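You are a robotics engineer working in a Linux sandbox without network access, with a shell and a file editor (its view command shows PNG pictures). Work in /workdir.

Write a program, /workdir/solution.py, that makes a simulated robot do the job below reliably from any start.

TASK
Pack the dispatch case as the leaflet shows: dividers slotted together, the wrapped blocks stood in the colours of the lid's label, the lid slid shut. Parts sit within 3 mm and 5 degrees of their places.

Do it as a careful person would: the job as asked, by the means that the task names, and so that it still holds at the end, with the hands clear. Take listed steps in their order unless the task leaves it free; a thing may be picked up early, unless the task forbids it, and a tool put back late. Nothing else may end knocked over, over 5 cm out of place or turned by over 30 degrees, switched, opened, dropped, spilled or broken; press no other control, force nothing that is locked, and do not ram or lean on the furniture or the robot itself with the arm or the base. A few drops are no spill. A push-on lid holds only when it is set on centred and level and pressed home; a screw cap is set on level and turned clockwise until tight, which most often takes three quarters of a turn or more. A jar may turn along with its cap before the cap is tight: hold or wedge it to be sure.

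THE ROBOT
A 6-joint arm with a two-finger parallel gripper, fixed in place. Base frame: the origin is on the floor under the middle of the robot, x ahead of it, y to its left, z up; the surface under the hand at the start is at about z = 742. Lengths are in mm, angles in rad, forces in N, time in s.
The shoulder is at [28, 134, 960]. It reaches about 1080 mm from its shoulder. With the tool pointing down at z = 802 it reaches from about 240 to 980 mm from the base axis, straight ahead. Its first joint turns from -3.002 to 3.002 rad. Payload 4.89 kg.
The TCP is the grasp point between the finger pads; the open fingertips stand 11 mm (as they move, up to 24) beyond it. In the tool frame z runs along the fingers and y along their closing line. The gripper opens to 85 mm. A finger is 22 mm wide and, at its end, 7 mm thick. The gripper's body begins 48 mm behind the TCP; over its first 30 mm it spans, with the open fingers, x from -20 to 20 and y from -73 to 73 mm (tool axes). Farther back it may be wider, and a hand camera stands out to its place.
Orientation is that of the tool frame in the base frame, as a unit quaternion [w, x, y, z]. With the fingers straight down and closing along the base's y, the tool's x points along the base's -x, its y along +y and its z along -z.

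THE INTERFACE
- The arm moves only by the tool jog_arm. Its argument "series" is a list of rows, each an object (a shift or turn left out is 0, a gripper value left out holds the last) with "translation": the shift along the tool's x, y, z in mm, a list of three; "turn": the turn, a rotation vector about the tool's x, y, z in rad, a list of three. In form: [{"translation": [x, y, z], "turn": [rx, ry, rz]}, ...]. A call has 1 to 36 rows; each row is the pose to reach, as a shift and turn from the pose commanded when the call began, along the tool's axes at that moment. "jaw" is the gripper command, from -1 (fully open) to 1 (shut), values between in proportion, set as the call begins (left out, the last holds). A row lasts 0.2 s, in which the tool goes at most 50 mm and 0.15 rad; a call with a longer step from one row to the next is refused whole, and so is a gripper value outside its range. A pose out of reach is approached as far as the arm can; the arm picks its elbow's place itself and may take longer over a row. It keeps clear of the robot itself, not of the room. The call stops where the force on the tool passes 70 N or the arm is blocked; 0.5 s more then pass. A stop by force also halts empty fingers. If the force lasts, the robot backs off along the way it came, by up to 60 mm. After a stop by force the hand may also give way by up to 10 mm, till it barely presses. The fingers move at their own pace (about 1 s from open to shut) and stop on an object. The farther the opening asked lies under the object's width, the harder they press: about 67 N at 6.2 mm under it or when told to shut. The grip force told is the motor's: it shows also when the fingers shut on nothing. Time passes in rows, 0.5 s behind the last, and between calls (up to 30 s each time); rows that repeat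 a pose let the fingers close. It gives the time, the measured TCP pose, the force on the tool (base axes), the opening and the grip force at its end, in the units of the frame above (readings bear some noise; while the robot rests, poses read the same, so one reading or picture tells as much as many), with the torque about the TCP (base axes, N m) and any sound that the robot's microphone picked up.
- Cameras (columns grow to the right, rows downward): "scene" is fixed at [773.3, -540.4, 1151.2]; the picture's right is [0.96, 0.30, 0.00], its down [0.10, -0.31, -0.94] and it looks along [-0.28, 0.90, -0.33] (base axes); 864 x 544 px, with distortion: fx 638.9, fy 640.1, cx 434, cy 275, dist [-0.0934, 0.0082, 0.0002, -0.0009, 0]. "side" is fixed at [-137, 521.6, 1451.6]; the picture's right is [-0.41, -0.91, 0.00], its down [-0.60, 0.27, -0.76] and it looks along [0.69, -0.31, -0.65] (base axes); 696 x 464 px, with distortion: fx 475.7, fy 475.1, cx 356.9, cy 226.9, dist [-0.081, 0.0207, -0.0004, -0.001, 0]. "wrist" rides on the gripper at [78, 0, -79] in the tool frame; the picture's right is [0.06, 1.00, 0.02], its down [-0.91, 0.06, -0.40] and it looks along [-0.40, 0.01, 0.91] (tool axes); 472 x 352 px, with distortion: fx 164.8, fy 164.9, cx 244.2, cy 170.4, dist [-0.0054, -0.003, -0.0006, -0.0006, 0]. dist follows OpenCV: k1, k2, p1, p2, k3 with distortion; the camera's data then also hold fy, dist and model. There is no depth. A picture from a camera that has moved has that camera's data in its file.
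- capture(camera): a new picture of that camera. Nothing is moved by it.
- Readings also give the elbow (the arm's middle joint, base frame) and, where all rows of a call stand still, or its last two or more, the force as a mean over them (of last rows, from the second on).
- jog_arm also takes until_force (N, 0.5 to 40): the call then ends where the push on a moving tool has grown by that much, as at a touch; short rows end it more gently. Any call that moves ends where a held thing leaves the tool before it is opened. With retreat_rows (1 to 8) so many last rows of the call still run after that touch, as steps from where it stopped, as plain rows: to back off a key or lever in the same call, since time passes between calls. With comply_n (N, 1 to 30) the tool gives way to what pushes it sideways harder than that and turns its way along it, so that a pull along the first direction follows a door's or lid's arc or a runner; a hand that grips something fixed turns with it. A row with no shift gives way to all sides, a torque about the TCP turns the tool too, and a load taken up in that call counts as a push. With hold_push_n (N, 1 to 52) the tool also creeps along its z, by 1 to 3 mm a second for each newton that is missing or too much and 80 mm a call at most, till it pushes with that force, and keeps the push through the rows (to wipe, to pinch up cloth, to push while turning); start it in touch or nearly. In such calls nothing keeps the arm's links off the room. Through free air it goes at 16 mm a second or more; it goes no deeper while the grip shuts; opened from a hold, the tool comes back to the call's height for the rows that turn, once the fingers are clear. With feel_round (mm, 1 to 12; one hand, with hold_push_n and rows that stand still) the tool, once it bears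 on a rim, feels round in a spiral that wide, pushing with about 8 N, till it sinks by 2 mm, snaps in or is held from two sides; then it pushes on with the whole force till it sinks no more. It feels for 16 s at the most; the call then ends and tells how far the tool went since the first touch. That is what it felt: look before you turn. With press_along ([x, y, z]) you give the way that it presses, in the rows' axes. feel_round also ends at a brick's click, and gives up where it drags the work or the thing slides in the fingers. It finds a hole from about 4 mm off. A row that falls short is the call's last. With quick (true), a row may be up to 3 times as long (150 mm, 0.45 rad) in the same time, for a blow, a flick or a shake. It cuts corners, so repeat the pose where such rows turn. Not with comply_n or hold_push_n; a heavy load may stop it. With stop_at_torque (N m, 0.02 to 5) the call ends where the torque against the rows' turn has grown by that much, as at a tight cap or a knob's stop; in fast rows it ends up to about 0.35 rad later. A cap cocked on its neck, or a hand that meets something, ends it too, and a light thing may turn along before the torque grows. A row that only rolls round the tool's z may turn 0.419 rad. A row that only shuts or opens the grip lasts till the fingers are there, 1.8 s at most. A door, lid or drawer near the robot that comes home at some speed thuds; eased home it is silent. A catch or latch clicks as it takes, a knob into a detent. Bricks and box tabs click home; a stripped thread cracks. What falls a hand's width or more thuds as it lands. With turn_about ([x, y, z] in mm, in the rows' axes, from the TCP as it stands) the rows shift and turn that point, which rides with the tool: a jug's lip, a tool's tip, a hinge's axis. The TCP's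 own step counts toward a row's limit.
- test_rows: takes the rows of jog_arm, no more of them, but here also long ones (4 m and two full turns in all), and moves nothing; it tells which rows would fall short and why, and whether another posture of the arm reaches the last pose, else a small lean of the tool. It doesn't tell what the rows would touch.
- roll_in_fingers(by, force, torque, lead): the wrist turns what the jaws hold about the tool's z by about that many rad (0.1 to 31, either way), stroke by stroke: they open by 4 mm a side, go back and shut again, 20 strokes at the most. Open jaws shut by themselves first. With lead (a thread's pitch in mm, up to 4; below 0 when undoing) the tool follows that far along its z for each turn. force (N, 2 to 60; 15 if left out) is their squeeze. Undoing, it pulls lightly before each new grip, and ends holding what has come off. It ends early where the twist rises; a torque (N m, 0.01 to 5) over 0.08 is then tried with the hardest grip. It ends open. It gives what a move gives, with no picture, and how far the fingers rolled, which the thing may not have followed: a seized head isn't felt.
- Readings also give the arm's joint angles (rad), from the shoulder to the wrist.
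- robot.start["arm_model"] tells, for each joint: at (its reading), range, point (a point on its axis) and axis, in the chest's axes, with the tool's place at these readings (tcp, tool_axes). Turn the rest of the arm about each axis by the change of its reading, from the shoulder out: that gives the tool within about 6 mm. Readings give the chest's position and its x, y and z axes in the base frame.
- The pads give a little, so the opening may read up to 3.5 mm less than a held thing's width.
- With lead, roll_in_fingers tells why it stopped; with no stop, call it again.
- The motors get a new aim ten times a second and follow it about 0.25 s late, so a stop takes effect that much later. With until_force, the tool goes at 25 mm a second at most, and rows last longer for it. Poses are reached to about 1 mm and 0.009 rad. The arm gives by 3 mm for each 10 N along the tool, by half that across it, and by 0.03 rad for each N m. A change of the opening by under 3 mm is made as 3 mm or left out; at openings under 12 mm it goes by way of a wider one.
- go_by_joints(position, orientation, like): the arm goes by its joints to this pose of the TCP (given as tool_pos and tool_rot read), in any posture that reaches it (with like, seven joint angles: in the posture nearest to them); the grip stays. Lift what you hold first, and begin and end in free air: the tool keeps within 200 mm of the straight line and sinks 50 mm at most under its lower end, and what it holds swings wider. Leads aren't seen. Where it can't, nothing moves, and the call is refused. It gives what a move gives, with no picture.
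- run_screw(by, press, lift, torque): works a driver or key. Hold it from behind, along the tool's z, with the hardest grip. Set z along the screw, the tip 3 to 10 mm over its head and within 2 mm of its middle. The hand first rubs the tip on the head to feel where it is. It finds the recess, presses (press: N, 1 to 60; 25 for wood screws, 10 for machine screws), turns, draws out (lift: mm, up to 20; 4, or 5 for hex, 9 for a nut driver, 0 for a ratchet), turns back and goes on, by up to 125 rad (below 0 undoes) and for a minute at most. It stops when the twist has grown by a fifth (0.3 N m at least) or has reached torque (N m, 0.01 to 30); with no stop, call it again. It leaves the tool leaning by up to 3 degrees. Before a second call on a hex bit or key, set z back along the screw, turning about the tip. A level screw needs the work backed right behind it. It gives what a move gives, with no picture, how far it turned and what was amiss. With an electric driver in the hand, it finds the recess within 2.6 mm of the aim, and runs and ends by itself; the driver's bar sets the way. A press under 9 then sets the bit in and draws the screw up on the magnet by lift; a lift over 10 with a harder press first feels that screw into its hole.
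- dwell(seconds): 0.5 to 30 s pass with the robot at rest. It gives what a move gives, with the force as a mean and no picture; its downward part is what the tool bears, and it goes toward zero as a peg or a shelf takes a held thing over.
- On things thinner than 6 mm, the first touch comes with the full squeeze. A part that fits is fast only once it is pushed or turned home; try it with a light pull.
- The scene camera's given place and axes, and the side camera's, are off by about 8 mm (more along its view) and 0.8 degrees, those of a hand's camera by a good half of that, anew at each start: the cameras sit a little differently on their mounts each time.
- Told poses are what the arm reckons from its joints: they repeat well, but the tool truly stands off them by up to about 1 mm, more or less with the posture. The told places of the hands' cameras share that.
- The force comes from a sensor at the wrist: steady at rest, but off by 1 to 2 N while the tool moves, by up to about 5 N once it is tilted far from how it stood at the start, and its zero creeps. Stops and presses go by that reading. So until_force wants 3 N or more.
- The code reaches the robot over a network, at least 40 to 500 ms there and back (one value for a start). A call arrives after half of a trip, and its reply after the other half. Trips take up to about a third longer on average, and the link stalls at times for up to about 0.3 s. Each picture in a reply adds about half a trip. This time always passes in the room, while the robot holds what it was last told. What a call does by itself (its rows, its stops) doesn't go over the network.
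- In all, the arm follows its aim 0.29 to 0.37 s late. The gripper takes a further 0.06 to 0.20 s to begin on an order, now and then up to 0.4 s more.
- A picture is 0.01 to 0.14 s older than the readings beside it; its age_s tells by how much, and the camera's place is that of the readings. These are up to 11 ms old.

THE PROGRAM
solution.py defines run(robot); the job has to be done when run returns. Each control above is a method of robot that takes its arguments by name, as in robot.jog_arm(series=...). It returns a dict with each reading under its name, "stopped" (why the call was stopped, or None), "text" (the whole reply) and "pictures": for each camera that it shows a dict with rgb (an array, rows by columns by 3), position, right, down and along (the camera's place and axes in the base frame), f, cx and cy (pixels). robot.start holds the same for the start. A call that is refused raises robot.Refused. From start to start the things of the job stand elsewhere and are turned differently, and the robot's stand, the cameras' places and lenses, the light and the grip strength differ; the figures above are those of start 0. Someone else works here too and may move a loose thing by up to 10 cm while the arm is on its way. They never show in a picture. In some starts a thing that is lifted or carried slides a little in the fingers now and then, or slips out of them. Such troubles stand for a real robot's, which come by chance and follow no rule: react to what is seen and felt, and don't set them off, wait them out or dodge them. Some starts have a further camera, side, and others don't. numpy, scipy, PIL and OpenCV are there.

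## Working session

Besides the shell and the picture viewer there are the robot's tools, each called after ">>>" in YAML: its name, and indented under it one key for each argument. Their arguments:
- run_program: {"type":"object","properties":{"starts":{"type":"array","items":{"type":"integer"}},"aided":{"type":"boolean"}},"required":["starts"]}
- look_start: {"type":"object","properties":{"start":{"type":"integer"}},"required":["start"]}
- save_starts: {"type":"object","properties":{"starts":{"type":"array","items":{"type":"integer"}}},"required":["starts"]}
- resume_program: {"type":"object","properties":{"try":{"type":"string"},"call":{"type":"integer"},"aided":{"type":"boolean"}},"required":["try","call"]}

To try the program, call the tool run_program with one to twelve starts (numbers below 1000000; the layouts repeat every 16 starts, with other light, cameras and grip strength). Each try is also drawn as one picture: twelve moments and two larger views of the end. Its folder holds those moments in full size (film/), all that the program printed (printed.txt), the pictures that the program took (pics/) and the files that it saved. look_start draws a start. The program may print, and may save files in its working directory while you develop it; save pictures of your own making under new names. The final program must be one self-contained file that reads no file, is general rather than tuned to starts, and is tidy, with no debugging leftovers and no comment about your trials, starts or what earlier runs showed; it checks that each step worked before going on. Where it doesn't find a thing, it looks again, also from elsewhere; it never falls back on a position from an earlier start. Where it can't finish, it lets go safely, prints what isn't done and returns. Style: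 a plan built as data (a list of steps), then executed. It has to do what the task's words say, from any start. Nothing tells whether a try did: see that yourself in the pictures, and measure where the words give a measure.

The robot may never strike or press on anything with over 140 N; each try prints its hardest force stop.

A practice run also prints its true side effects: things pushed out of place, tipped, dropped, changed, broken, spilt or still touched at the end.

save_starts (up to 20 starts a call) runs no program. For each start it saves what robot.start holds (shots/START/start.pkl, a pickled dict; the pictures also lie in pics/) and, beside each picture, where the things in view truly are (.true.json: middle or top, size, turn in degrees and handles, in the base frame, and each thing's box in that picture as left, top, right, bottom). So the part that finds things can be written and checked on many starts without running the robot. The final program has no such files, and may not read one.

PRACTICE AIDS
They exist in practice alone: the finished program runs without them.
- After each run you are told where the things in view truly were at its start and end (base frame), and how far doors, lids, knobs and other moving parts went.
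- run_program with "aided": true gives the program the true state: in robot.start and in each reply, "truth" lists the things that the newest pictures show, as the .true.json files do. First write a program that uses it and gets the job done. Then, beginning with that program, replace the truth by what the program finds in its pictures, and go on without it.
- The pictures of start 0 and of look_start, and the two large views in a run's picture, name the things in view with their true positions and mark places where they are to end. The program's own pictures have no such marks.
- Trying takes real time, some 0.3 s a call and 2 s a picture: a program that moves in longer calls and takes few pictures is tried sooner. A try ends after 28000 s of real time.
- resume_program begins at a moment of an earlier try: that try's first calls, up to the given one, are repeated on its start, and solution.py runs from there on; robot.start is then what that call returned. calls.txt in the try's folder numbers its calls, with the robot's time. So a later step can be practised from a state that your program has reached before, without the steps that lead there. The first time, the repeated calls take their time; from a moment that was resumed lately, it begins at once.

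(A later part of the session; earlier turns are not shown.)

```bash
cd /workdir && cat src/p4_bench.py
```

```text
# ---------------------------------------------------------------- the bench

BENCH_Z = 742.0
CRUISE = 175.0
CAMERA_OUT = 80.0
JOINT_BALL = np.array([60 * np.divide(way, np.linalg.norm(way)) for way in product((-1, 0, 1), repeat=3) if any(way)])
ON_BENCH, ANY_WAY = (6, 6, 0, 0, 0, 0.15, 0), (5, 5, 5, 0.15, 0.15, 0.15, 0)
SEARCHES = {  # kind: the turn that leaves it alike, the heights of its foot, the least score that it is seen with
    "long": (PI, (0, 4), 0.48), "short": (PI, (0, 4), 0.48), "block": (PI / 2, (0,), 0.28),
}
LEDGES = (0, 7, 15, 37, 58, 69, 81)     # the heights at which a dropped part may lie
FALLEN_SURE = 0.55                      # the least score of a fallen part in a close look


class Bench:
    """Knows what stands where, from the pictures of the hand camera, and moves the hand about above it all."""

    def __init__(self, robot, arm):
        self.robot, self.arm = robot, arm
        self.bracket, self.mount = inv(arm.pose) @ told_pose(robot.start["pictures"]["wrist"]), np.eye(4)
        self.z, self.scale, self.ground = BENCH_Z, 1.0, np.zeros(3)
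        self.case = self.leaflet = self.rack = self.grid = self.heights = None
        self.palettes, self.label = dict(TONES), {}
        self.loose = []         # parts on the bench
        self.packed = []        # parts in the case, in its frame
        self.held = None        # the part in the hand, in the tool's frame
        self.doubtful = []      # what seemed a part from afar, but not from near by
        self.missing = set()    # the kinds of which a part may have fallen over
        self.mishaps = []       # the places where something went wrong, the latest first
        self.keep_free = []     # the places round which the hand needs room

    def model(self, kind):
        return Thing(kind, np.eye(4), self.scale)

    @property
    def lid(self):
        return next((part for part in self.loose if part.kind == "lid"), None)

    def wanted(self, kind):
        """How many parts of a kind are still to be packed."""
        return COUNTS[kind] - sum(part.kind == kind for part in self.packed)

    def things(self, *ignored):
        """All known things but the ignored ones; what is packed goes with the case."""
        known = [self.case, self.leaflet, self.rack] + self.loose
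        things = [thing for thing in known if thing and thing not in ignored]
        return things + [part.moved(self.case.pose) for part in self.packed if self.case in things]

    def over_case(self, point):
        return all(np.abs(apply(inv(self.case.pose), point)[:2]) < np.multiply((CASE_X, CASE_Y), self.scale))

    def forget(self, *parts):
        self.loose = [part for part in self.loose if part not in parts]

    # ---- room to move

    def bulk(self, tool, opening):
        """Points all over the hand and the wrist joints."""
        joints = self.arm.wrist(tool)[:, None] + JOINT_BALL
        return np.vstack([apply(tool, hand_points(round(opening))), *joints])

    def load(self, tool):
        """Points all over the hand as it is now and what it holds."""
        points = self.bulk(tool, self.arm.opening)
        return np.vstack([points, self.held.moved(tool).outline()]) if self.held else points

    def clearance(self, points, *ignored):
        """How far the points keep from the known things."""
        return min(thing.distances(points).min() for thing in self.things(*ignored))

    def crowding(self, points):
        """How deep the points may reach into things that are no part of the job."""
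        cells = (points[:, 1::-1] - self.grid[0, 0, 1::-1]) / (self.grid[0, 1, 0] - self.grid[0, 0, 0])
        heights = map_coordinates(self.heights, cells.T, order=0, mode="nearest")
        return (heights - np.abs(points[:, 2] - self.z)).max(initial=0.0)

    def free_spots(self, radius, count=10):
        """Places of the bare bench, well within reach, that leave the most room round a part of that radius."""
        cells = self.grid.reshape(-1, 3)
        room = cv2.distanceTransform(np.uint8(self.heights == 0), cv2.DIST_L2, 5).ravel() * 5
        room = np.min([room] + [thing.distances(cells + 4 * UP) for thing in self.things()], axis=0)
        cost = np.linalg.norm(cells[:, :2] - self.arm.aim[:2, 3], axis=1) - 15 * np.minimum(room - radius, 45)
        cost += 20 * np.maximum(0, np.abs(np.linalg.norm(cells[:, :2] - self.arm.shoulder[:2], axis=1) - 650) - 190)
        cost += sum(5 * np.maximum(0, 200 - np.linalg.norm(cells - place, axis=1)) for place in self.keep_free)
        spots = []
        for _ in range(count):
            spots.append(cells[cost.argmin()])
            cost[np.linalg.norm(cells - spots[-1], axis=1) < 30] = np.inf
        return spots

    def cruise(self, *tools):
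        """The height of the TCP at which the hand, turned as in any of these poses, passes over everything."""
        hang = max(tool[2, 3] - self.load(tool)[:, 2].min() for tool in tools)
        top = max([self.z + RIM] + [part.outline()[:, 2].max() for part in self.loose])
        return max(self.z + CRUISE, top + hang + 20)

    def rise(self):
        for _ in range(2):
            lack = self.cruise(self.arm.aim) - self.arm.aim[2, 3]
            if lack > 1:
                self.arm.move(self.arm.within_reach(shift(z=lack) @ self.arm.aim), step=25)

    def passable(self, tool):
        grazes = self.leaflet and self.leaflet.distances(self.load(tool)[::5]).min() < 20
        return self.arm.posture(tool)[1] > 3 and not grazes

    def travel(self, goal, **options):
        """Goes up, across and down to the goal, keeping in front of the leaflet."""
        arm = self.arm
        level = self.cruise(arm.aim, *arm.path(arm.aim, goal))
        start, over = (arm.within_reach(shift(z=max(0.0, level - pose[2, 3])) @ pose) for pose in (arm.aim, goal))
        for back in range(0, 160, 30):
            corners = [start, arm.nearer(start, back), arm.nearer(over, back), over]
            if all(map(self.passable, arm.path(*corners[1:3]))):
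                break
        across = [pose for a, b in zip(corners, corners[1:]) for pose in arm.path(a, b)]
        if not arm.follow(arm.path(arm.aim, start, 25) + across + arm.path(over, goal, 25) + [goal], **options):
            raise Trouble("the arm was stopped on its way")

    # ---- looking

    def look(self):
        picture = self.robot.capture(camera="wrist")["pictures"]["wrist"]
        view = View(picture, self.bracket, self.mount, self.arm.opening)
        view.balance(self.ground, self.z)
        view.covers = self.things(self.leaflet)
        view.covers += [self.held.moved(view.tool)] if self.held else []
        return view

    def look_from(self, xy, height, roll=0.0, lean=0.0):
        """A view with the TCP over `xy`, or as near as the arm gets; at roll 0 the camera is on the robot's side."""
        pose = pointing_down(*xy, self.z + height, self.arm.bearing(xy) + PI + roll, lean)
        pose = self.arm.nearer(pose, min(0.0, np.linalg.norm(xy - self.arm.shoulder[:2]) - LEAST_REACH))
        if self.held:
            pose[2, 3] = max(pose[2, 3], self.cruise(pose))
        self.travel(self.arm.within_reach(pose, 30))
        return self.look()

    def circle(self, xy):
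        return [self.look_from(xy, CRUISE, roll) for roll in (-2.3, -0.8, 0.8, 2.3)]

    def sweep(self, wide=False):
        """Views all along the bench, from in front of the leaflet."""
        middle = apply(inv(self.leaflet.pose), self.case.pose[:3, 3])[0]
        way, side = (1.3, 1) if wide else (1.0, -1)
        stops = [(x - side * CAMERA_OUT, -200, side * PI / 2, 0.0) for x in (-240, -80, 80, 230, 380)]
        stops += [(x, -190, 0.0, 0.15) for x in (420, 220, 20, -200)]
        return [self.look_from(apply(self.leaflet.pose, (middle + way * x, y, 0))[:2], 190, roll, lean)
                for x, y, roll, lean in stops]

    # ---- finding things

    def colour_of(self, thing, views):
        return colour_name(tone_of(thing, views), self.palettes[thing.kind]) if thing.kind in SWATCHES else ""

    def find_lid(self, views, middle, radius, spread=ON_BENCH, height=0):
        lid = best_fit(candidates(self.model("lid"), views, middle, radius, self.z + height, 4, cell=3), views, spread)
        return lid if lid and lid.score > 0.45 else None

    def find_case(self, views, middle, radius):
        guesses = candidates(self.model("case"), views, middle, radius, self.z, 3, cell=3, period=2 * PI)
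        guesses += [guess.nudged(turn(z=PI)) for guess in guesses]
        if self.packed:     # under the lid, its two ends look alike
            guesses = [guess for guess in guesses if guess.pose[:, 0] @ self.case.pose[:, 0] > 0]
        case = best_fit(filter(None, guesses + [self.case]), views)
        if not case or case.score < 0.4:
            raise Trouble("the case is not to be seen")
        self.case = case
        for view in views:
            view.covers = [cover for cover in view.covers if cover.kind != "case"] + [case]

    @staticmethod
    def fit_leaflet(foot, views, shifts, scales):
        guesses = [replace(foot.nudged(shift(x=along)), scale=scale) for along, scale in product(shifts, scales)]
        return best_fit([foot] + guesses, views, (30, 8, 0, 0, 0, 0.04, 0.1), (16, 10, 6, 3, 1.5))

    def find_leaflet(self, views):
        model, away = Thing("leaflet", np.eye(4)), unit(self.arm.bearing(self.case.xy))
        feet = candidates(model, views, self.case.xy + 120 * away, 220, self.z, 30, 4, cover=self.case)
        feet = [foot.nudged(turn(z=PI * (foot.pose[:2, 1] @ away < 0))) for foot in feet]
        feet = [foot for foot in feet if (foot.xy - self.case.xy) @ foot.pose[:2, 1] > 55]
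        feet = [foot for foot in feet if self.colour_of(foot, views)][:3] + feet[:12:3]
        fits = [self.fit_leaflet(foot, views, (-30, 30), (0.92,)) for foot in feet]
        leaflet = max(fits, key=lambda fit: fit.score + 0.15 * bool(self.colour_of(fit, views)), default=None)
        if not leaflet or leaflet.score < 0.35:
            raise Trouble("the leaflet is not to be seen")
        self.leaflet = leaflet

    def find_rack(self, views):
        places = [part.xy for part in self.loose if part.kind in NOTCHES][:5] or [self.case.xy]
        rack = best_fit(candidates(self.model("rack"), views, np.median(places, axis=0), 110, self.z, 3), views)
        return rack if rack and rack.score > 0.4 else None

    def find_standing(self, kind, views):
        """What seem to be parts of a kind, standing on the bench or in the rack."""
        period, feet, least = SEARCHES[kind]
        for foot in feet:
            for guess in candidates(self.model(kind), views, self.case.xy, 560, self.z + foot, 150, period=period):
                if guess.score > 0.8 * least and self.colour_of(guess, views):
                    part = self.refit(guess, views)
                    score, colour = part.score * np.sqrt(guess.score), self.colour_of(part, views)
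                    if score > least and colour and abs(part.pose[2, 3] - guess.pose[2, 3]) < 3:
                        yield replace(part, score=score / (1 + sum(map(part.may_be, self.doubtful))), colour=colour)

    def admit(self, parts):
        """Adds those of the standing parts that are clear of all known things, the surest first."""
        for part in surest_first(parts):
            if self.clearance(part.points(SWATCHES[part.kind])) > 8:
                self.loose.append(part)

    def locate(self, *guesses):
        """A fallen part as close views from all sides show it; level, if it may lie flat on the bench."""
        views = self.circle(guesses[0].centre[:2])
        part = best_fit(guesses, views, ANY_WAY, (7, 5, 3, 2, 1.5), guesses[0].middle)
        flat = part.resting(up_axis(part.pose))
        yaw = yaw_of(part.pose @ inv(flat.pose))
        level = self.refit(flat.moved(shift(*part.centre[:2], self.z) @ turn(z=yaw)), views)
        part = level if level.score > part.score - 0.05 else part
        return replace(part, colour=self.colour_of(part, views) or part.colour)

    def could_lie(self, part, slack):
        """Whether a part is above the bench, clear of all but the slotted rack, and mostly open to view from above."""
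        points = part.outline()
        hidden = np.any([thing.hides(part.centre + 300 * UP, points) for thing in self.things()], axis=0)
        return min(self.clearance(points, self.rack), points[:, 2].min() - self.z) > -slack and hidden.mean() < 0.5

    def bear_out(self, guesses, views):
        """The first of the likeliest guesses at a fallen part that a close look bears out, or None."""
        def likeliest(parts, slack):
            parts = (replace(part, colour=self.colour_of(part, views)) for part in surest_first(parts))
            return (part for part in parts if part.colour and self.could_lie(part, slack))

        fits = [best_fit([guess, guess.flipped()], views, ANY_WAY, (6, 4, 2.5, 1.5), guess.middle)
                for guess in islice(likeliest(guesses, 15), 40)]
        tried = []
        for guess in likeliest(fits, 5):
            if guess.score > 0.35 and len(tried) < 3 and not any(map(guess.may_be, tried + self.loose)):
                tried.append(guess)
                part = self.locate(guess, guess.flipped())
                if part.score > FALLEN_SURE and self.could_lie(part, 5):
                    return part
        return None

    def find_fallen(self, kind, views):
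        """A fallen part of the kind, or None. It may lie any way round near a mishap, or flat anywhere."""
        flat, erect = self.model(kind).resting((0, 1, 0)), replace(self.model(kind), fallen=True)
        for place in self.mishaps:
            near, site = self.circle(place), shift(*place, self.z + 40) @ turn(z=yaw_of(self.case.pose))
            guesses = slanted_candidates(flat, near, site, (0.35, 0.7, 1.05, 1.4))
            part = self.bear_out(guesses, near) or self.bear_out(slanted_candidates(erect, near, site, (0.4,)), near)
            if part:
                return part
        for view in views:
            view.covers = self.things(self.leaflet)
        guesses = [candidates(flat, views, self.case.xy, 480, self.z + height, 16, 2.5) for height in LEDGES]
        return self.bear_out(sum(guesses, []), views)

    def note_mishap(self, place):
        self.mishaps = [place] + [other for other in self.mishaps if np.linalg.norm(other - place) > 60][:3]

    @staticmethod
    def refit(part, views):
        """The part, fitted to the views without tilting it."""
        if part.kind in NOTCHES and not part.fallen:
            return best_fit([part.nudged(shift(x=x)) for x in (0, -5, 5)], views, (4, 4, 1.5, 0, 0, 0.1, 0))
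        return settle(part, views, pivot=inv(part.pose) @ shift(*part.centre))

    def take_stock(self, views):
        """Finds the case and all loose parts anew, and how high everything else on the bench stands."""
        self.find_case(views, self.case.xy, 150)
        self.leaflet = self.fit_leaflet(self.leaflet, views, (-70, -35, 0, 35, 70), (0.87, 1.0))
        lids = (self.find_lid(views, self.case.xy, 450, ANY_WAY if height else ON_BENCH, height) for height in LEDGES)
        self.loose += islice(filter(None, lids), 1)
        standing = [part for kind in filter(self.wanted, COUNTS) for part in self.find_standing(kind, views)]
        self.admit(part for part in standing if part.score > SEARCHES[part.kind][2] + 0.07)
        self.rack = self.rack or self.find_rack(views)
        for kind in self.missing.intersection(COUNTS):
            if sum(part.kind == kind for part in self.loose) < self.wanted(kind):
                self.loose += filter(None, [self.find_fallen(kind, views)])
        self.missing.clear()
        self.admit(standing)
        self.grid = plane_grid(self.case.xy, 620, self.z, 5)
        heights, cells = relief(views, self.grid, self.case), self.grid.reshape(-1, 3) + 4 * UP
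        for thing in self.things():
            heights[thing.distances(cells).reshape(heights.shape) < 12] = 0
        self.heights = cv2.dilate(heights, np.ones((3, 3), np.uint8))

    def survey(self, wide=False):
        self.loose = [part for part in self.loose if part.fallen]
        self.take_stock(self.sweep(wide))

    def check_case(self, view, least=0.6):
        """Follows small shifts of the case."""
        guesses = [self.case.nudged(shift(x, y)) for x, y in ((0, 0), (7, 0), (-7, 0), (0, 7), (0, -7))]
        case = best_fit(guesses, [view], (5, 5, 0, 0, 0, 0.05, 0), (6, 3, 2, 1.5))
        if case.score < least:
            raise Trouble("the case is not where it was")
        self.case = case

    # ---- the first look round

    def spot_lid(self):
        """Looks for the lid from high up, first where the scene camera points."""
        scene = self.robot.start["pictures"]["scene"]
        eye, along = np.array(scene["position"]), np.array(scene["along"])
        bearing = self.arm.bearing(eye + along * (self.z + 60 - eye[2]) / along[2])
        for aside in (0.0, 0.5, -0.5, -1.0, 0.1, 1.0):
            view = self.look_from(self.arm.shoulder[:2] + 480 * unit(bearing + aside), 300, lean=0.2)
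            lid = self.find_lid([view], view.pose[:2, 3], 450, (8, 8, 15, 0, 0, 0.1, 0))
            if lid:
                return lid, view
        raise Trouble("the lid is not to be seen")

    def calibrate(self, things, views, reaches):
        score = calibrate(self.mount, list(product(things, views)), reaches)
        if score < 0.45:
            self.mount[:] = np.eye(4)
            raise Trouble("the views don't agree")
        self.z, self.scale = things[0].pose[2, 3], things[0].scale

    def get_bearings(self):
        """Finds everything, reads the label, and measures the camera's mount, the bench's height and the scale."""
        self.case, self.rack, self.heights, self.loose = None, None, None, []
        lid, lookout = self.spot_lid()
        over = lid.xy + 30 * unit(self.arm.bearing(lid.xy))
        views = [lookout] + [self.look_from(over, 135, roll) for roll in (-2.4, -0.9, 0.7, 2.2)]
        self.calibrate([lid], views, (10, 8, 6, 4, 2.5, 1.5))
        ring = lid.points([[(*unit(angle) * (115, 95), 0) for angle in np.linspace(0, 2 * PI, 60)]])
        around = np.vstack([colours[seen] for colours, seen in (view.colours(ring) for view in views)])
        self.ground = np.log(np.median(around, axis=0) + 10)
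        for view in views:
            view.balance(self.ground, self.z)
        self.label = read_label(lid, views)
        if not all(self.label.values()):
            raise Trouble("the label can't be read")
        self.find_case(views, lid.xy, 380)
        over = self.case.xy - 70 * unit(self.arm.bearing(self.case.xy))
        views += [self.look_from(over, 190, roll) for roll in (PI / 2, -PI / 2)]
        self.find_leaflet(views)
        sweep = self.sweep()
        self.calibrate([lid, self.case], views + sweep, (4, 2.5, 1.5, 1.5))
        self.leaflet.pose[2, 3] = self.z
        self.take_stock(sweep)
        self.learn_wrappers(sweep)

    def right_way_round(self, lid):
        """Those of the lid's twins in which its label reads as it did at first."""
        view = self.look_from(lid.xy + CAMERA_OUT * unit(self.arm.bearing(lid.xy)), CRUISE)
        faults = {twin: sum(colour not in ("", self.label[cell]) for cell, colour in read_label(twin, [view]).items())
                  for twin in lid.twins()}
        return [twin for twin in faults if faults[twin] == min(faults.values())]

    def learn_wrappers(self, views):
        """Measures how the wrappers look in this light: from silver over dark to copper they are ever redder."""
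        palette = TONES["block"]
        names = np.array(sorted(self.label.values(), key=lambda name: palette[name][1]))
        blocks = [part for part in self.loose if part.kind == "block"]
        if len(blocks) >= len(names):
            tones = np.array(sorted((tone_of(block, views) for block in blocks[:len(names)]), key=lambda tone: tone[1]))
            self.palettes["block"] = {name: (*np.median(tones[names == name], axis=0), *palette[name][2:])
                                      for name in set(self.label.values())}
            for block in blocks:
                block.colour = self.colour_of(block, views)

    def raise_by(self, error):
        """Takes up a felt error of height: everything seen, and so the camera too, is that much higher."""
        self.z += error
        for thing in self.things():
            thing.pose = shift(z=error) @ thing.pose
        self.mount[:] = inv(self.bracket) @ shift(z=-error) @ self.bracket @ self.mount
```

```bash
cd /workdir && sed -n 1,350p src/p5_skills.py
```

```text
# ---------------------------------------------------------------- handling the parts

@dataclass(frozen=True)
class Hold:
    """How a kind of thing is held."""
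    width: float            # between the pads
    tips: float             # the height of the fingertips on it
    room: float             # how much wider the jaws open
    sure: float             # the least share of its edges that a close look must bear out
    slant: float = -12.0    # how much higher the fingertips go for each rad that the hand leans
    play: tuple = ()        # how far it may sit off in the fingers: x, y, z and the turns about them


DIVIDER_HOLD = Hold(BOARD, DIVIDER_TOP - 13, 16, 0.62, play=(0, 0.3, 0, 0, 0, 0.004))
HOLDS = {
    "long": DIVIDER_HOLD,
    "short": DIVIDER_HOLD,
    "block": Hold(BLOCK_SIDE, BLOCK_TOP - 12, 12, 0.36, play=(1, 0, 1, 0, 0.02, 0)),
    "lid": Hold(KNOB_WIDTH, 10, 20, 0.6, FINGER_HALF, play=(2, 1, 4, 0.02, 0.03, 0.05)),
    "case": Hold(WALL, RIM - 10, 12, 0.6),
}
FALLEN_PLAY = (1, 0.3, 1, 0, 0.04, 0.004)
PROP_ANGLE = 0.12
SOFT_SQUEEZE = 0.68     # how far under its width a block is gripped: from 1 mm on, the jaws would dent it
RELEASE_ROOM = 4.0
HOVER = 55.0
SAG = 12.0              # how far a part may slide down in the fingers and still be held
LEANS = (0.0, 0.25, -0.25, 0.45, -0.45, 0.65, -0.65, 0.85, -0.85)
QUARTERS = np.arange(4) * PI / 2
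TURNINGS = (  # a divider's axis that is up before and after, its width in the jaws, the tips' depth along both axes
    ((0, 1, 0), (1, 0, 0), DIVIDER_TOP, (5.2, 30)), ((0, -1, 0), (1, 0, 0), DIVIDER_TOP, (5.2, 30)),
    ((0, 0, -1), (1, 0, 0), BOARD, (24, 18)), ((1, 0, 0), (0, 0, 1), BOARD, (18, 24)),
)


@dataclass
class Grip:
    pose: np.ndarray        # of the tool, in the frame of the part
    width: float
    rank: float = 0.0       # 0 for the upright grip; higher the more slanted it is and the more grips must follow
    up: tuple = (0, 0, 1)   # the part's axis that points up when it is set down from this grip


class Hand:
    """Takes parts from the bench, however they lie, and sets them down."""

    def __init__(self, bench):
        self.bench, self.arm = bench, bench.arm
        self.grip = self.taken_at = None
        self.thwarted = []          # where the TCP was bound when the fingers failed to get round a fallen part
        self.left_at_case = False   # whether the part that was last fetched left the hand over the case

    # ---- choosing a grip

    def upright_grip(self, kind, yaw=0.0, lean=0.0, x=0.0):
        scale = self.bench.scale
        width, height = HOLDS[kind].width * scale, HOLDS[kind].tips * scale + 3 + HOLDS[kind].slant * abs(lean)
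        return Grip(pointing_down(x * scale, 0, height, yaw, lean) @ shift(z=3 - fingertip(width)), width, abs(lean))

    def turning_grips(self, part):
        """Slanted grips that turn a divider up by a quarter turn: first onto its end, and from there onto its foot."""
        for (*axes, width, depths), lean, side in product(TURNINGS, (0.45, 0.62, 0.79, 0.95), (1, -1)):
            axes, width = np.array(axes, float), width * part.scale
            corner = axes.sum(0) * np.ptp(part.shape.boxes[0], axis=0) / 2 * part.scale - depths @ axes
            y, z = side * np.cross(*axes), -unit(lean) @ axes
            tips = part.middle @ shift(*corner + FINGER_HALF * unit(PI / 2 - lean) @ axes)
            tips[:3, :3] = np.column_stack([np.cross(y, z), y, z])
            pose = tips @ shift(z=-fingertip(width))
            if self.headroom(part.resting(axes[1]).pose @ pose, width) > 0:
                yield Grip(pose, width, 2 - axes[1, 2] + abs(lean - 0.79), tuple(axes[1]))

    def grips(self, part):
        """The ways to take a part from above."""
        grips = [self.upright_grip(part.kind, lean=lean) for lean in LEANS]
        if part.fallen and part.kind in NOTCHES:
            grips += self.turning_grips(part)
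        for grip in grips:
            tool = part.pose @ grip.pose
            tried = part.fallen and any(np.linalg.norm(tool[:3, 3] - place) < 20 for place in self.thwarted)
            if tool[2, 2] < -0.55 and not tried:
                yield grip

    @staticmethod
    def headroom(tool, opening):
        """The height of the hand's lowest point, less a margin that grows away from the fingertips."""
        points = hand_points(round(opening))
        return (apply(tool, points)[:, 2] - 0.1 * np.maximum(0, -points[:, 2])).min()

    def merit(self, tool, opening, *ignored):
        """How well the hand can stand at a pose; below 0 it can't."""
        bench = self.bench
        if not self.arm.reaches(tool, backed_off(tool, HOVER + 15)) or self.headroom(tool, opening) < bench.z:
            return -100.0
        points = bench.bulk(tool, opening)
        room = bench.clearance(points, *ignored) - 1.3
        drawbacks = bench.crowding(points) / 40 + 0.1 * self.arm.posture(tool)[0] ** 2
        return min(room, 4.0) / (1 + drawbacks) if room > 0 else room

    def best_grip(self, parts, *ignored):
        """The best grip of the lowest rank that there is room for, as (part, its twin, grip), or None."""
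        def merit(part, twin, grip):
            tool, openings = twin.pose @ grip.pose, (grip.width + HOLDS[part.kind].room, grip.width)
            return min(self.merit(tool, opening, part, *ignored) for opening in openings) * (1 + part.score)

        options = [(part, twin, grip) for part in parts for twin in part.twins() for grip in self.grips(twin)]
        for _, group in groupby(sorted(options, key=lambda option: option[2].rank), lambda option: option[2].rank):
            best = max(group, key=lambda option: merit(*option))
            if merit(*best) > 0:
                return best
        return None

    # ---- taking and letting go

    def inspect(self, part, grip):
        """Looks at a part closely from several sides, ending above the grip, and corrects its place and colour."""
        bench, opening = self.bench, grip.width + HOLDS[part.kind].room
        if part.fallen:
            seen, sure = bench.locate(part), FALLEN_SURE - 0.05
        else:
            hover = shift(z=HOVER) @ part.pose @ grip.pose
            aside = max(hover @ turn(z=PI / 2), hover @ turn(z=-PI / 2), key=lambda tool: self.merit(tool, opening))
            views = []
            for tool in [aside, hover] if self.merit(aside, opening) > 0 else [hover]:
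                bench.travel(tool, jaw=jaw_command(opening))
                views.append(bench.look())
            seen, sure = bench.refit(part, views), HOLDS[part.kind].sure
            seen.colour = bench.colour_of(seen, views)
        if seen.score < sure:
            bench.doubtful.append(part)
            bench.forget(part)
            raise Trouble("the part is not where it was")
        part.pose, part.colour = seen.pose, seen.colour
        if part.fallen:
            bench.travel(backed_off(part.pose @ grip.pose, HOVER), jaw=jaw_command(opening))

    def holding(self):
        held = self.bench.held
        if held and held.kind == "block":
            return self.arm.mean_squeeze() > 0.35
        return bool(held) and self.arm.squeeze > 5 and abs(self.arm.opening + 1 - self.grip.width) < 3.2

    def close_on(self, kind, width):
        """Shuts the jaws on a part. A block is first squared up, then pinched till a light grip takes."""
        arm = self.arm
        if kind != "block":
            return arm.jaws(width - 3 if width > 30 else 0)
        arm.jaws(width - 0.2)
        for enough in np.linspace(1.4, 0.6, 6):
            arm.jaws(width + RELEASE_ROOM)
            arm.jaws(width - SOFT_SQUEEZE)
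            if arm.squeeze > enough and arm.mean_squeeze() > enough - 0.2:
                break

    def grasp(self, part, grip):
        """Goes down from above the grip and closes on the part."""
        bench, arm = self.bench, self.arm
        goal = part.pose @ grip.pose
        if not (arm.move(backed_off(goal, 24), step=15, rest=1) and arm.move(goal, step=4, until_force=6)):
            self.thwarted += [goal[:3, 3]] if part.fallen else []
            arm.move(backed_off(goal, 40), step=10)
            raise Trouble("the fingers met something on the way down")
        off = inv(goal) @ arm.pose
        self.close_on(part.kind, grip.width)
        self.grip, self.taken_at = grip, part.centre[:2]
        bench.forget(part)
        bench.held = replace(part, pose=inv(grip.pose @ shift(x=off[0, 3], z=off[2, 3]) @ turn(y=rotvec(off)[1])))
        if not self.holding():
            self.let_go()
            raise Trouble("the fingers didn't close on the part")

    def lift(self):
        self.arm.move_by(20 * UP, step=7)
        if not self.holding():
            raise Trouble("the part has slipped out of the fingers")

    def release_opening(self):
        return max(13.0, self.grip.width + RELEASE_ROOM)

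    def let_go(self, wider=0.0):
        """Opens the jaws a little, and further if they still press on something."""
        arm = self.arm
        arm.jaws(self.release_opening() + wider)
        if arm.squeeze > 2:
            arm.jaws(arm.opening + 2 * RELEASE_ROOM)
        self.left_at_case = self.bench.over_case(arm.pose[:3, 3])
        self.bench.held = None

    def check_held(self, view):
        """The held part as the view shows it in the fingers."""
        held = self.bench.held
        if not self.holding():
            raise Trouble("the part has slipped out of the fingers")
        play = FALLEN_PLAY if held.fallen else HOLDS[held.kind].play
        pads = inv(held.pose) @ shift(z=fingertip(self.arm.opening) - 6)
        seen = settle(held.moved(view.tool), [view], (*play, 0), (6, 4, 2.5, 1.5), pads)
        return seen.moved(inv(view.tool))

    def places(self, model):
        """Where a part may be set down. A divider would hardly stand on its end, so it is leant against the case."""
        bench = self.bench
        if not model.fallen:
            spots = bench.free_spots(np.linalg.norm(model.outline()[:, :2], axis=1).max())
            return [model.moved(shift(*spot) @ turn(z=yaw)) for spot in spots for yaw in np.arange(8) * PI / 4]
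        out = RIM * np.tan(PROP_ANGLE) + BOARD / 2 + 2
        feet = [turn(z=yaw) @ shift(along, (across + out) * bench.scale, 0.4) @ turn(x=PROP_ANGLE)
                for yaw, across, half in ((PI, CASE_Y, CASE_X), (PI / 2, CASE_X, CASE_Y), (0, CASE_Y, CASE_X))
                for along in np.linspace(22 - half, half - 22, 5)]
        return [model.moved(bench.case.pose @ foot @ turn(z=flip)) for foot in feet for flip in (0, PI)]

    def set_down(self):
        """Stands the held part on a free place of the bench."""
        bench, arm, held = self.bench, self.arm, self.bench.held

        def merit(place):
            room = bench.clearance(place.outline(), place.fallen and bench.case) - 10
            hand = self.merit(place.pose @ inv(held.pose), self.release_opening() + 6)
            return min(room, hand) / (1 + bench.crowding(place.outline()) / 5)

        def leads_on(place):
            choice = self.best_grip([place])
            return choice and choice[2].rank <= 1.5 * place.fallen

        places = self.places(held.resting(self.grip.up))
        merits = np.array([merit(place) for place in places]) * np.linspace(1, 0.7, len(places))
        places = [places[k] for k in np.argsort(-merits) if merits[k] > 0]
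        if not places:
            raise Trouble("there is no room to set the part down")
        place = next(filter(leads_on, places), places[0])
        bench.travel(shift(z=HOVER + 10) @ place.pose @ inv(held.pose))
        view, before = bench.look(), bench.case.pose
        if place.fallen:
            bench.check_case(view, 0.45)
            place = place.moved(bench.case.pose @ inv(before))
        goal = place.pose @ inv(self.check_held(view).pose)
        near = shift(z=SAG) @ goal
        arm.move(shift(z=HOVER + 7) @ goal)
        arm.follow(arm.path(arm.aim, near, 5) + arm.path(near, shift(z=-1) @ goal, 1), until_force=4)
        if held.kind in NOTCHES and not place.fallen and arm.pose[2, 3] > goal[2, 3] + 3:
            arm.move(goal, step=1.5, until_force=18)      # levels a divider that hangs askew
        self.let_go(wider=6)
        arm.move_by(40 * UP, step=8)
        bench.loose.append(place)

    # ---- making room

    def roomier_place(self, thing, grips, yaws, suits):
        """The nearest pose to which a thing can be drawn so that `suits()` holds with a little to spare, and the best
        of the grips for that."""
        bench, start, pivot, outline = self.bench, thing.pose, shift(*thing.centre), thing.outline()
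        body = np.vstack([outline + np.outer(bench.z + 2 - outline[:, 2], down * UP) for down in (0.25, 0.6, 1)])

        def motion(x, y, yaw):
            return pivot @ shift(x, y) @ turn(z=yaw) @ inv(pivot)

        def gaps(points):
            return np.array([other.distances(points).min() for other in bench.things(thing)])

        def passes(move):
            points = apply(motion(*move), body)
            return all(gaps(points) > least) and not bench.crowding(points[thing.distances(points) > 35])

        def merit(grip, pose):
            return self.merit(pose @ grip.pose, 2 * grip.width, thing)

        least = np.minimum(3, gaps(body) - 1)
        grips = [grip for grip in grips if merit(grip, start) > 0]
        grips.sort(key=lambda grip: (grip.rank, -merit(grip, start)))
        ticks = 40 * np.sinh(np.linspace(-2, 2, 21))
        moves = np.array(list(product(ticks, ticks, yaws)))
        for move in sorted(moves, key=lambda move: np.linalg.norm(move * (1, 1, 50))):
            if grips and all(passes(move * part) for part in (1, 0.75, 0.5, 0.25)):
                thing.pose, goal = motion(*0.9 * move) @ start, motion(*move) @ start
                grip = suits() and next((grip for grip in grips if merit(grip, goal) > 0), None)
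                thing.pose = start
                if grip:
                    return goal, grip
        raise NoRoom("there is no room to move things aside")

    def draw_case(self, suits):
        """Draws the case a little way over the bench by its end wall."""
        bench = self.bench
        grips = [self.upright_grip("case", yaw, x=WALL / 2 - CASE_X) for yaw in QUARTERS[1::2]]
        goal, grip = self.roomier_place(bench.case, grips, (0, -0.25, 0.25, -0.45, 0.45), suits)
        self.inspect(bench.case, grip)
        self.grasp(bench.case, grip)
        self.arm.move(goal @ grip.pose, step=3, rest=1, until_force=20)
        self.let_go(wider=6)
        self.arm.move_by(30 * UP, step=10)
        bench.case.pose = goal
        bench.find_case([bench.look_from(bench.case.xy, CRUISE, roll) for roll in (-1, 1)], bench.case.xy, 150)

    def draw_out(self, part):
        """Sets the shut fingers on a flat divider and draws it to where it can be taken."""
        bench, arm = self.bench, self.arm
        top, along = part.centre + BOARD / 2 * UP, np.arctan2(part.pose[1, 0], part.pose[0, 0])
        grips = [Grip(inv(part.pose) @ pointing_down(*top + FINGER_HALF * abs(lean) * UP, along + yaw, lean)
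                      @ shift(z=-fingertip(0)), 0, abs(lean)) for lean, yaw in product(LEANS[:5], QUARTERS)]
        goal, grip = self.roomier_place(part, grips, (0,), lambda: self.best_grip([part]))
        contact = part.pose @ grip.pose
        bench.travel(shift(z=HOVER) @ contact, jaw=1.0)
        if not arm.move(shift(z=-5) @ contact, step=3, until_force=4):
            down = (-contact[2, :3]).tolist()
            arm.move_by((goal - part.pose)[:3, 3], step=2, rest=1, hold_push_n=6, press_along=down)
        arm.move_by(30 * UP, step=10, rest=2)
        arm.aim = arm.pose.copy()
        bench.forget(part)
        bench.note_mishap(arm.pose[:2, 3])
        bench.missing.add(part.kind)
        bench.survey()

    def clear_way_to(self, *parts):
        """Draws a flat divider into the open; else moves what keeps the hand from a part: a neighbour or the case."""
        bench = self.bench
        parts = [part for part in parts if not bench.over_case(part.centre)]
        bench.keep_free = [part.centre for part in parts]
        for part in parts:
            if part.kind in NOTCHES and abs(part.pose[2, 1]) > 0.95 and part.centre[2] < bench.z + RACK_TOP + BOARD:
                with suppress(NoRoom):
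                    return self.draw_out(part)
        for part in parts:
            others = [other for other in bench.loose if other is not part]
            others = sorted(others, key=lambda other: other.distances(part.outline()).min())[:5]
            if self.best_grip([part], *others):
                culprits = [other for other in others if self.best_grip([part], other)] + others
                choice = next(filter(None, (self.best_grip([other]) for other in culprits)), None)
                if choice:
                    return self.take(*choice) and self.set_down()
            elif self.best_grip([part], bench.case, *others):
                with suppress(NoRoom):
                    return self.draw_case(lambda: self.best_grip([part], *others))
        raise Trouble("the hand can't get at the part")

    # ---- fetching

    def take(self, part, twin, grip):
        """Takes and lifts a part, unless it proves to be of another colour from near by. Returns whether it did."""
        part.pose, expected = twin.pose, part.colour
        self.inspect(part, grip)
        if part.colour == expected:
            self.grasp(part, grip)
            self.lift()
        return part.colour == expected

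    def fetch(self, kind, colour, wanted):
        """Takes one of the `wanted` likeliest parts of a kind and colour, upright and with the hand upright.

        A part that has fallen, or can only be taken aslant, is first set down elsewhere.
        """
```

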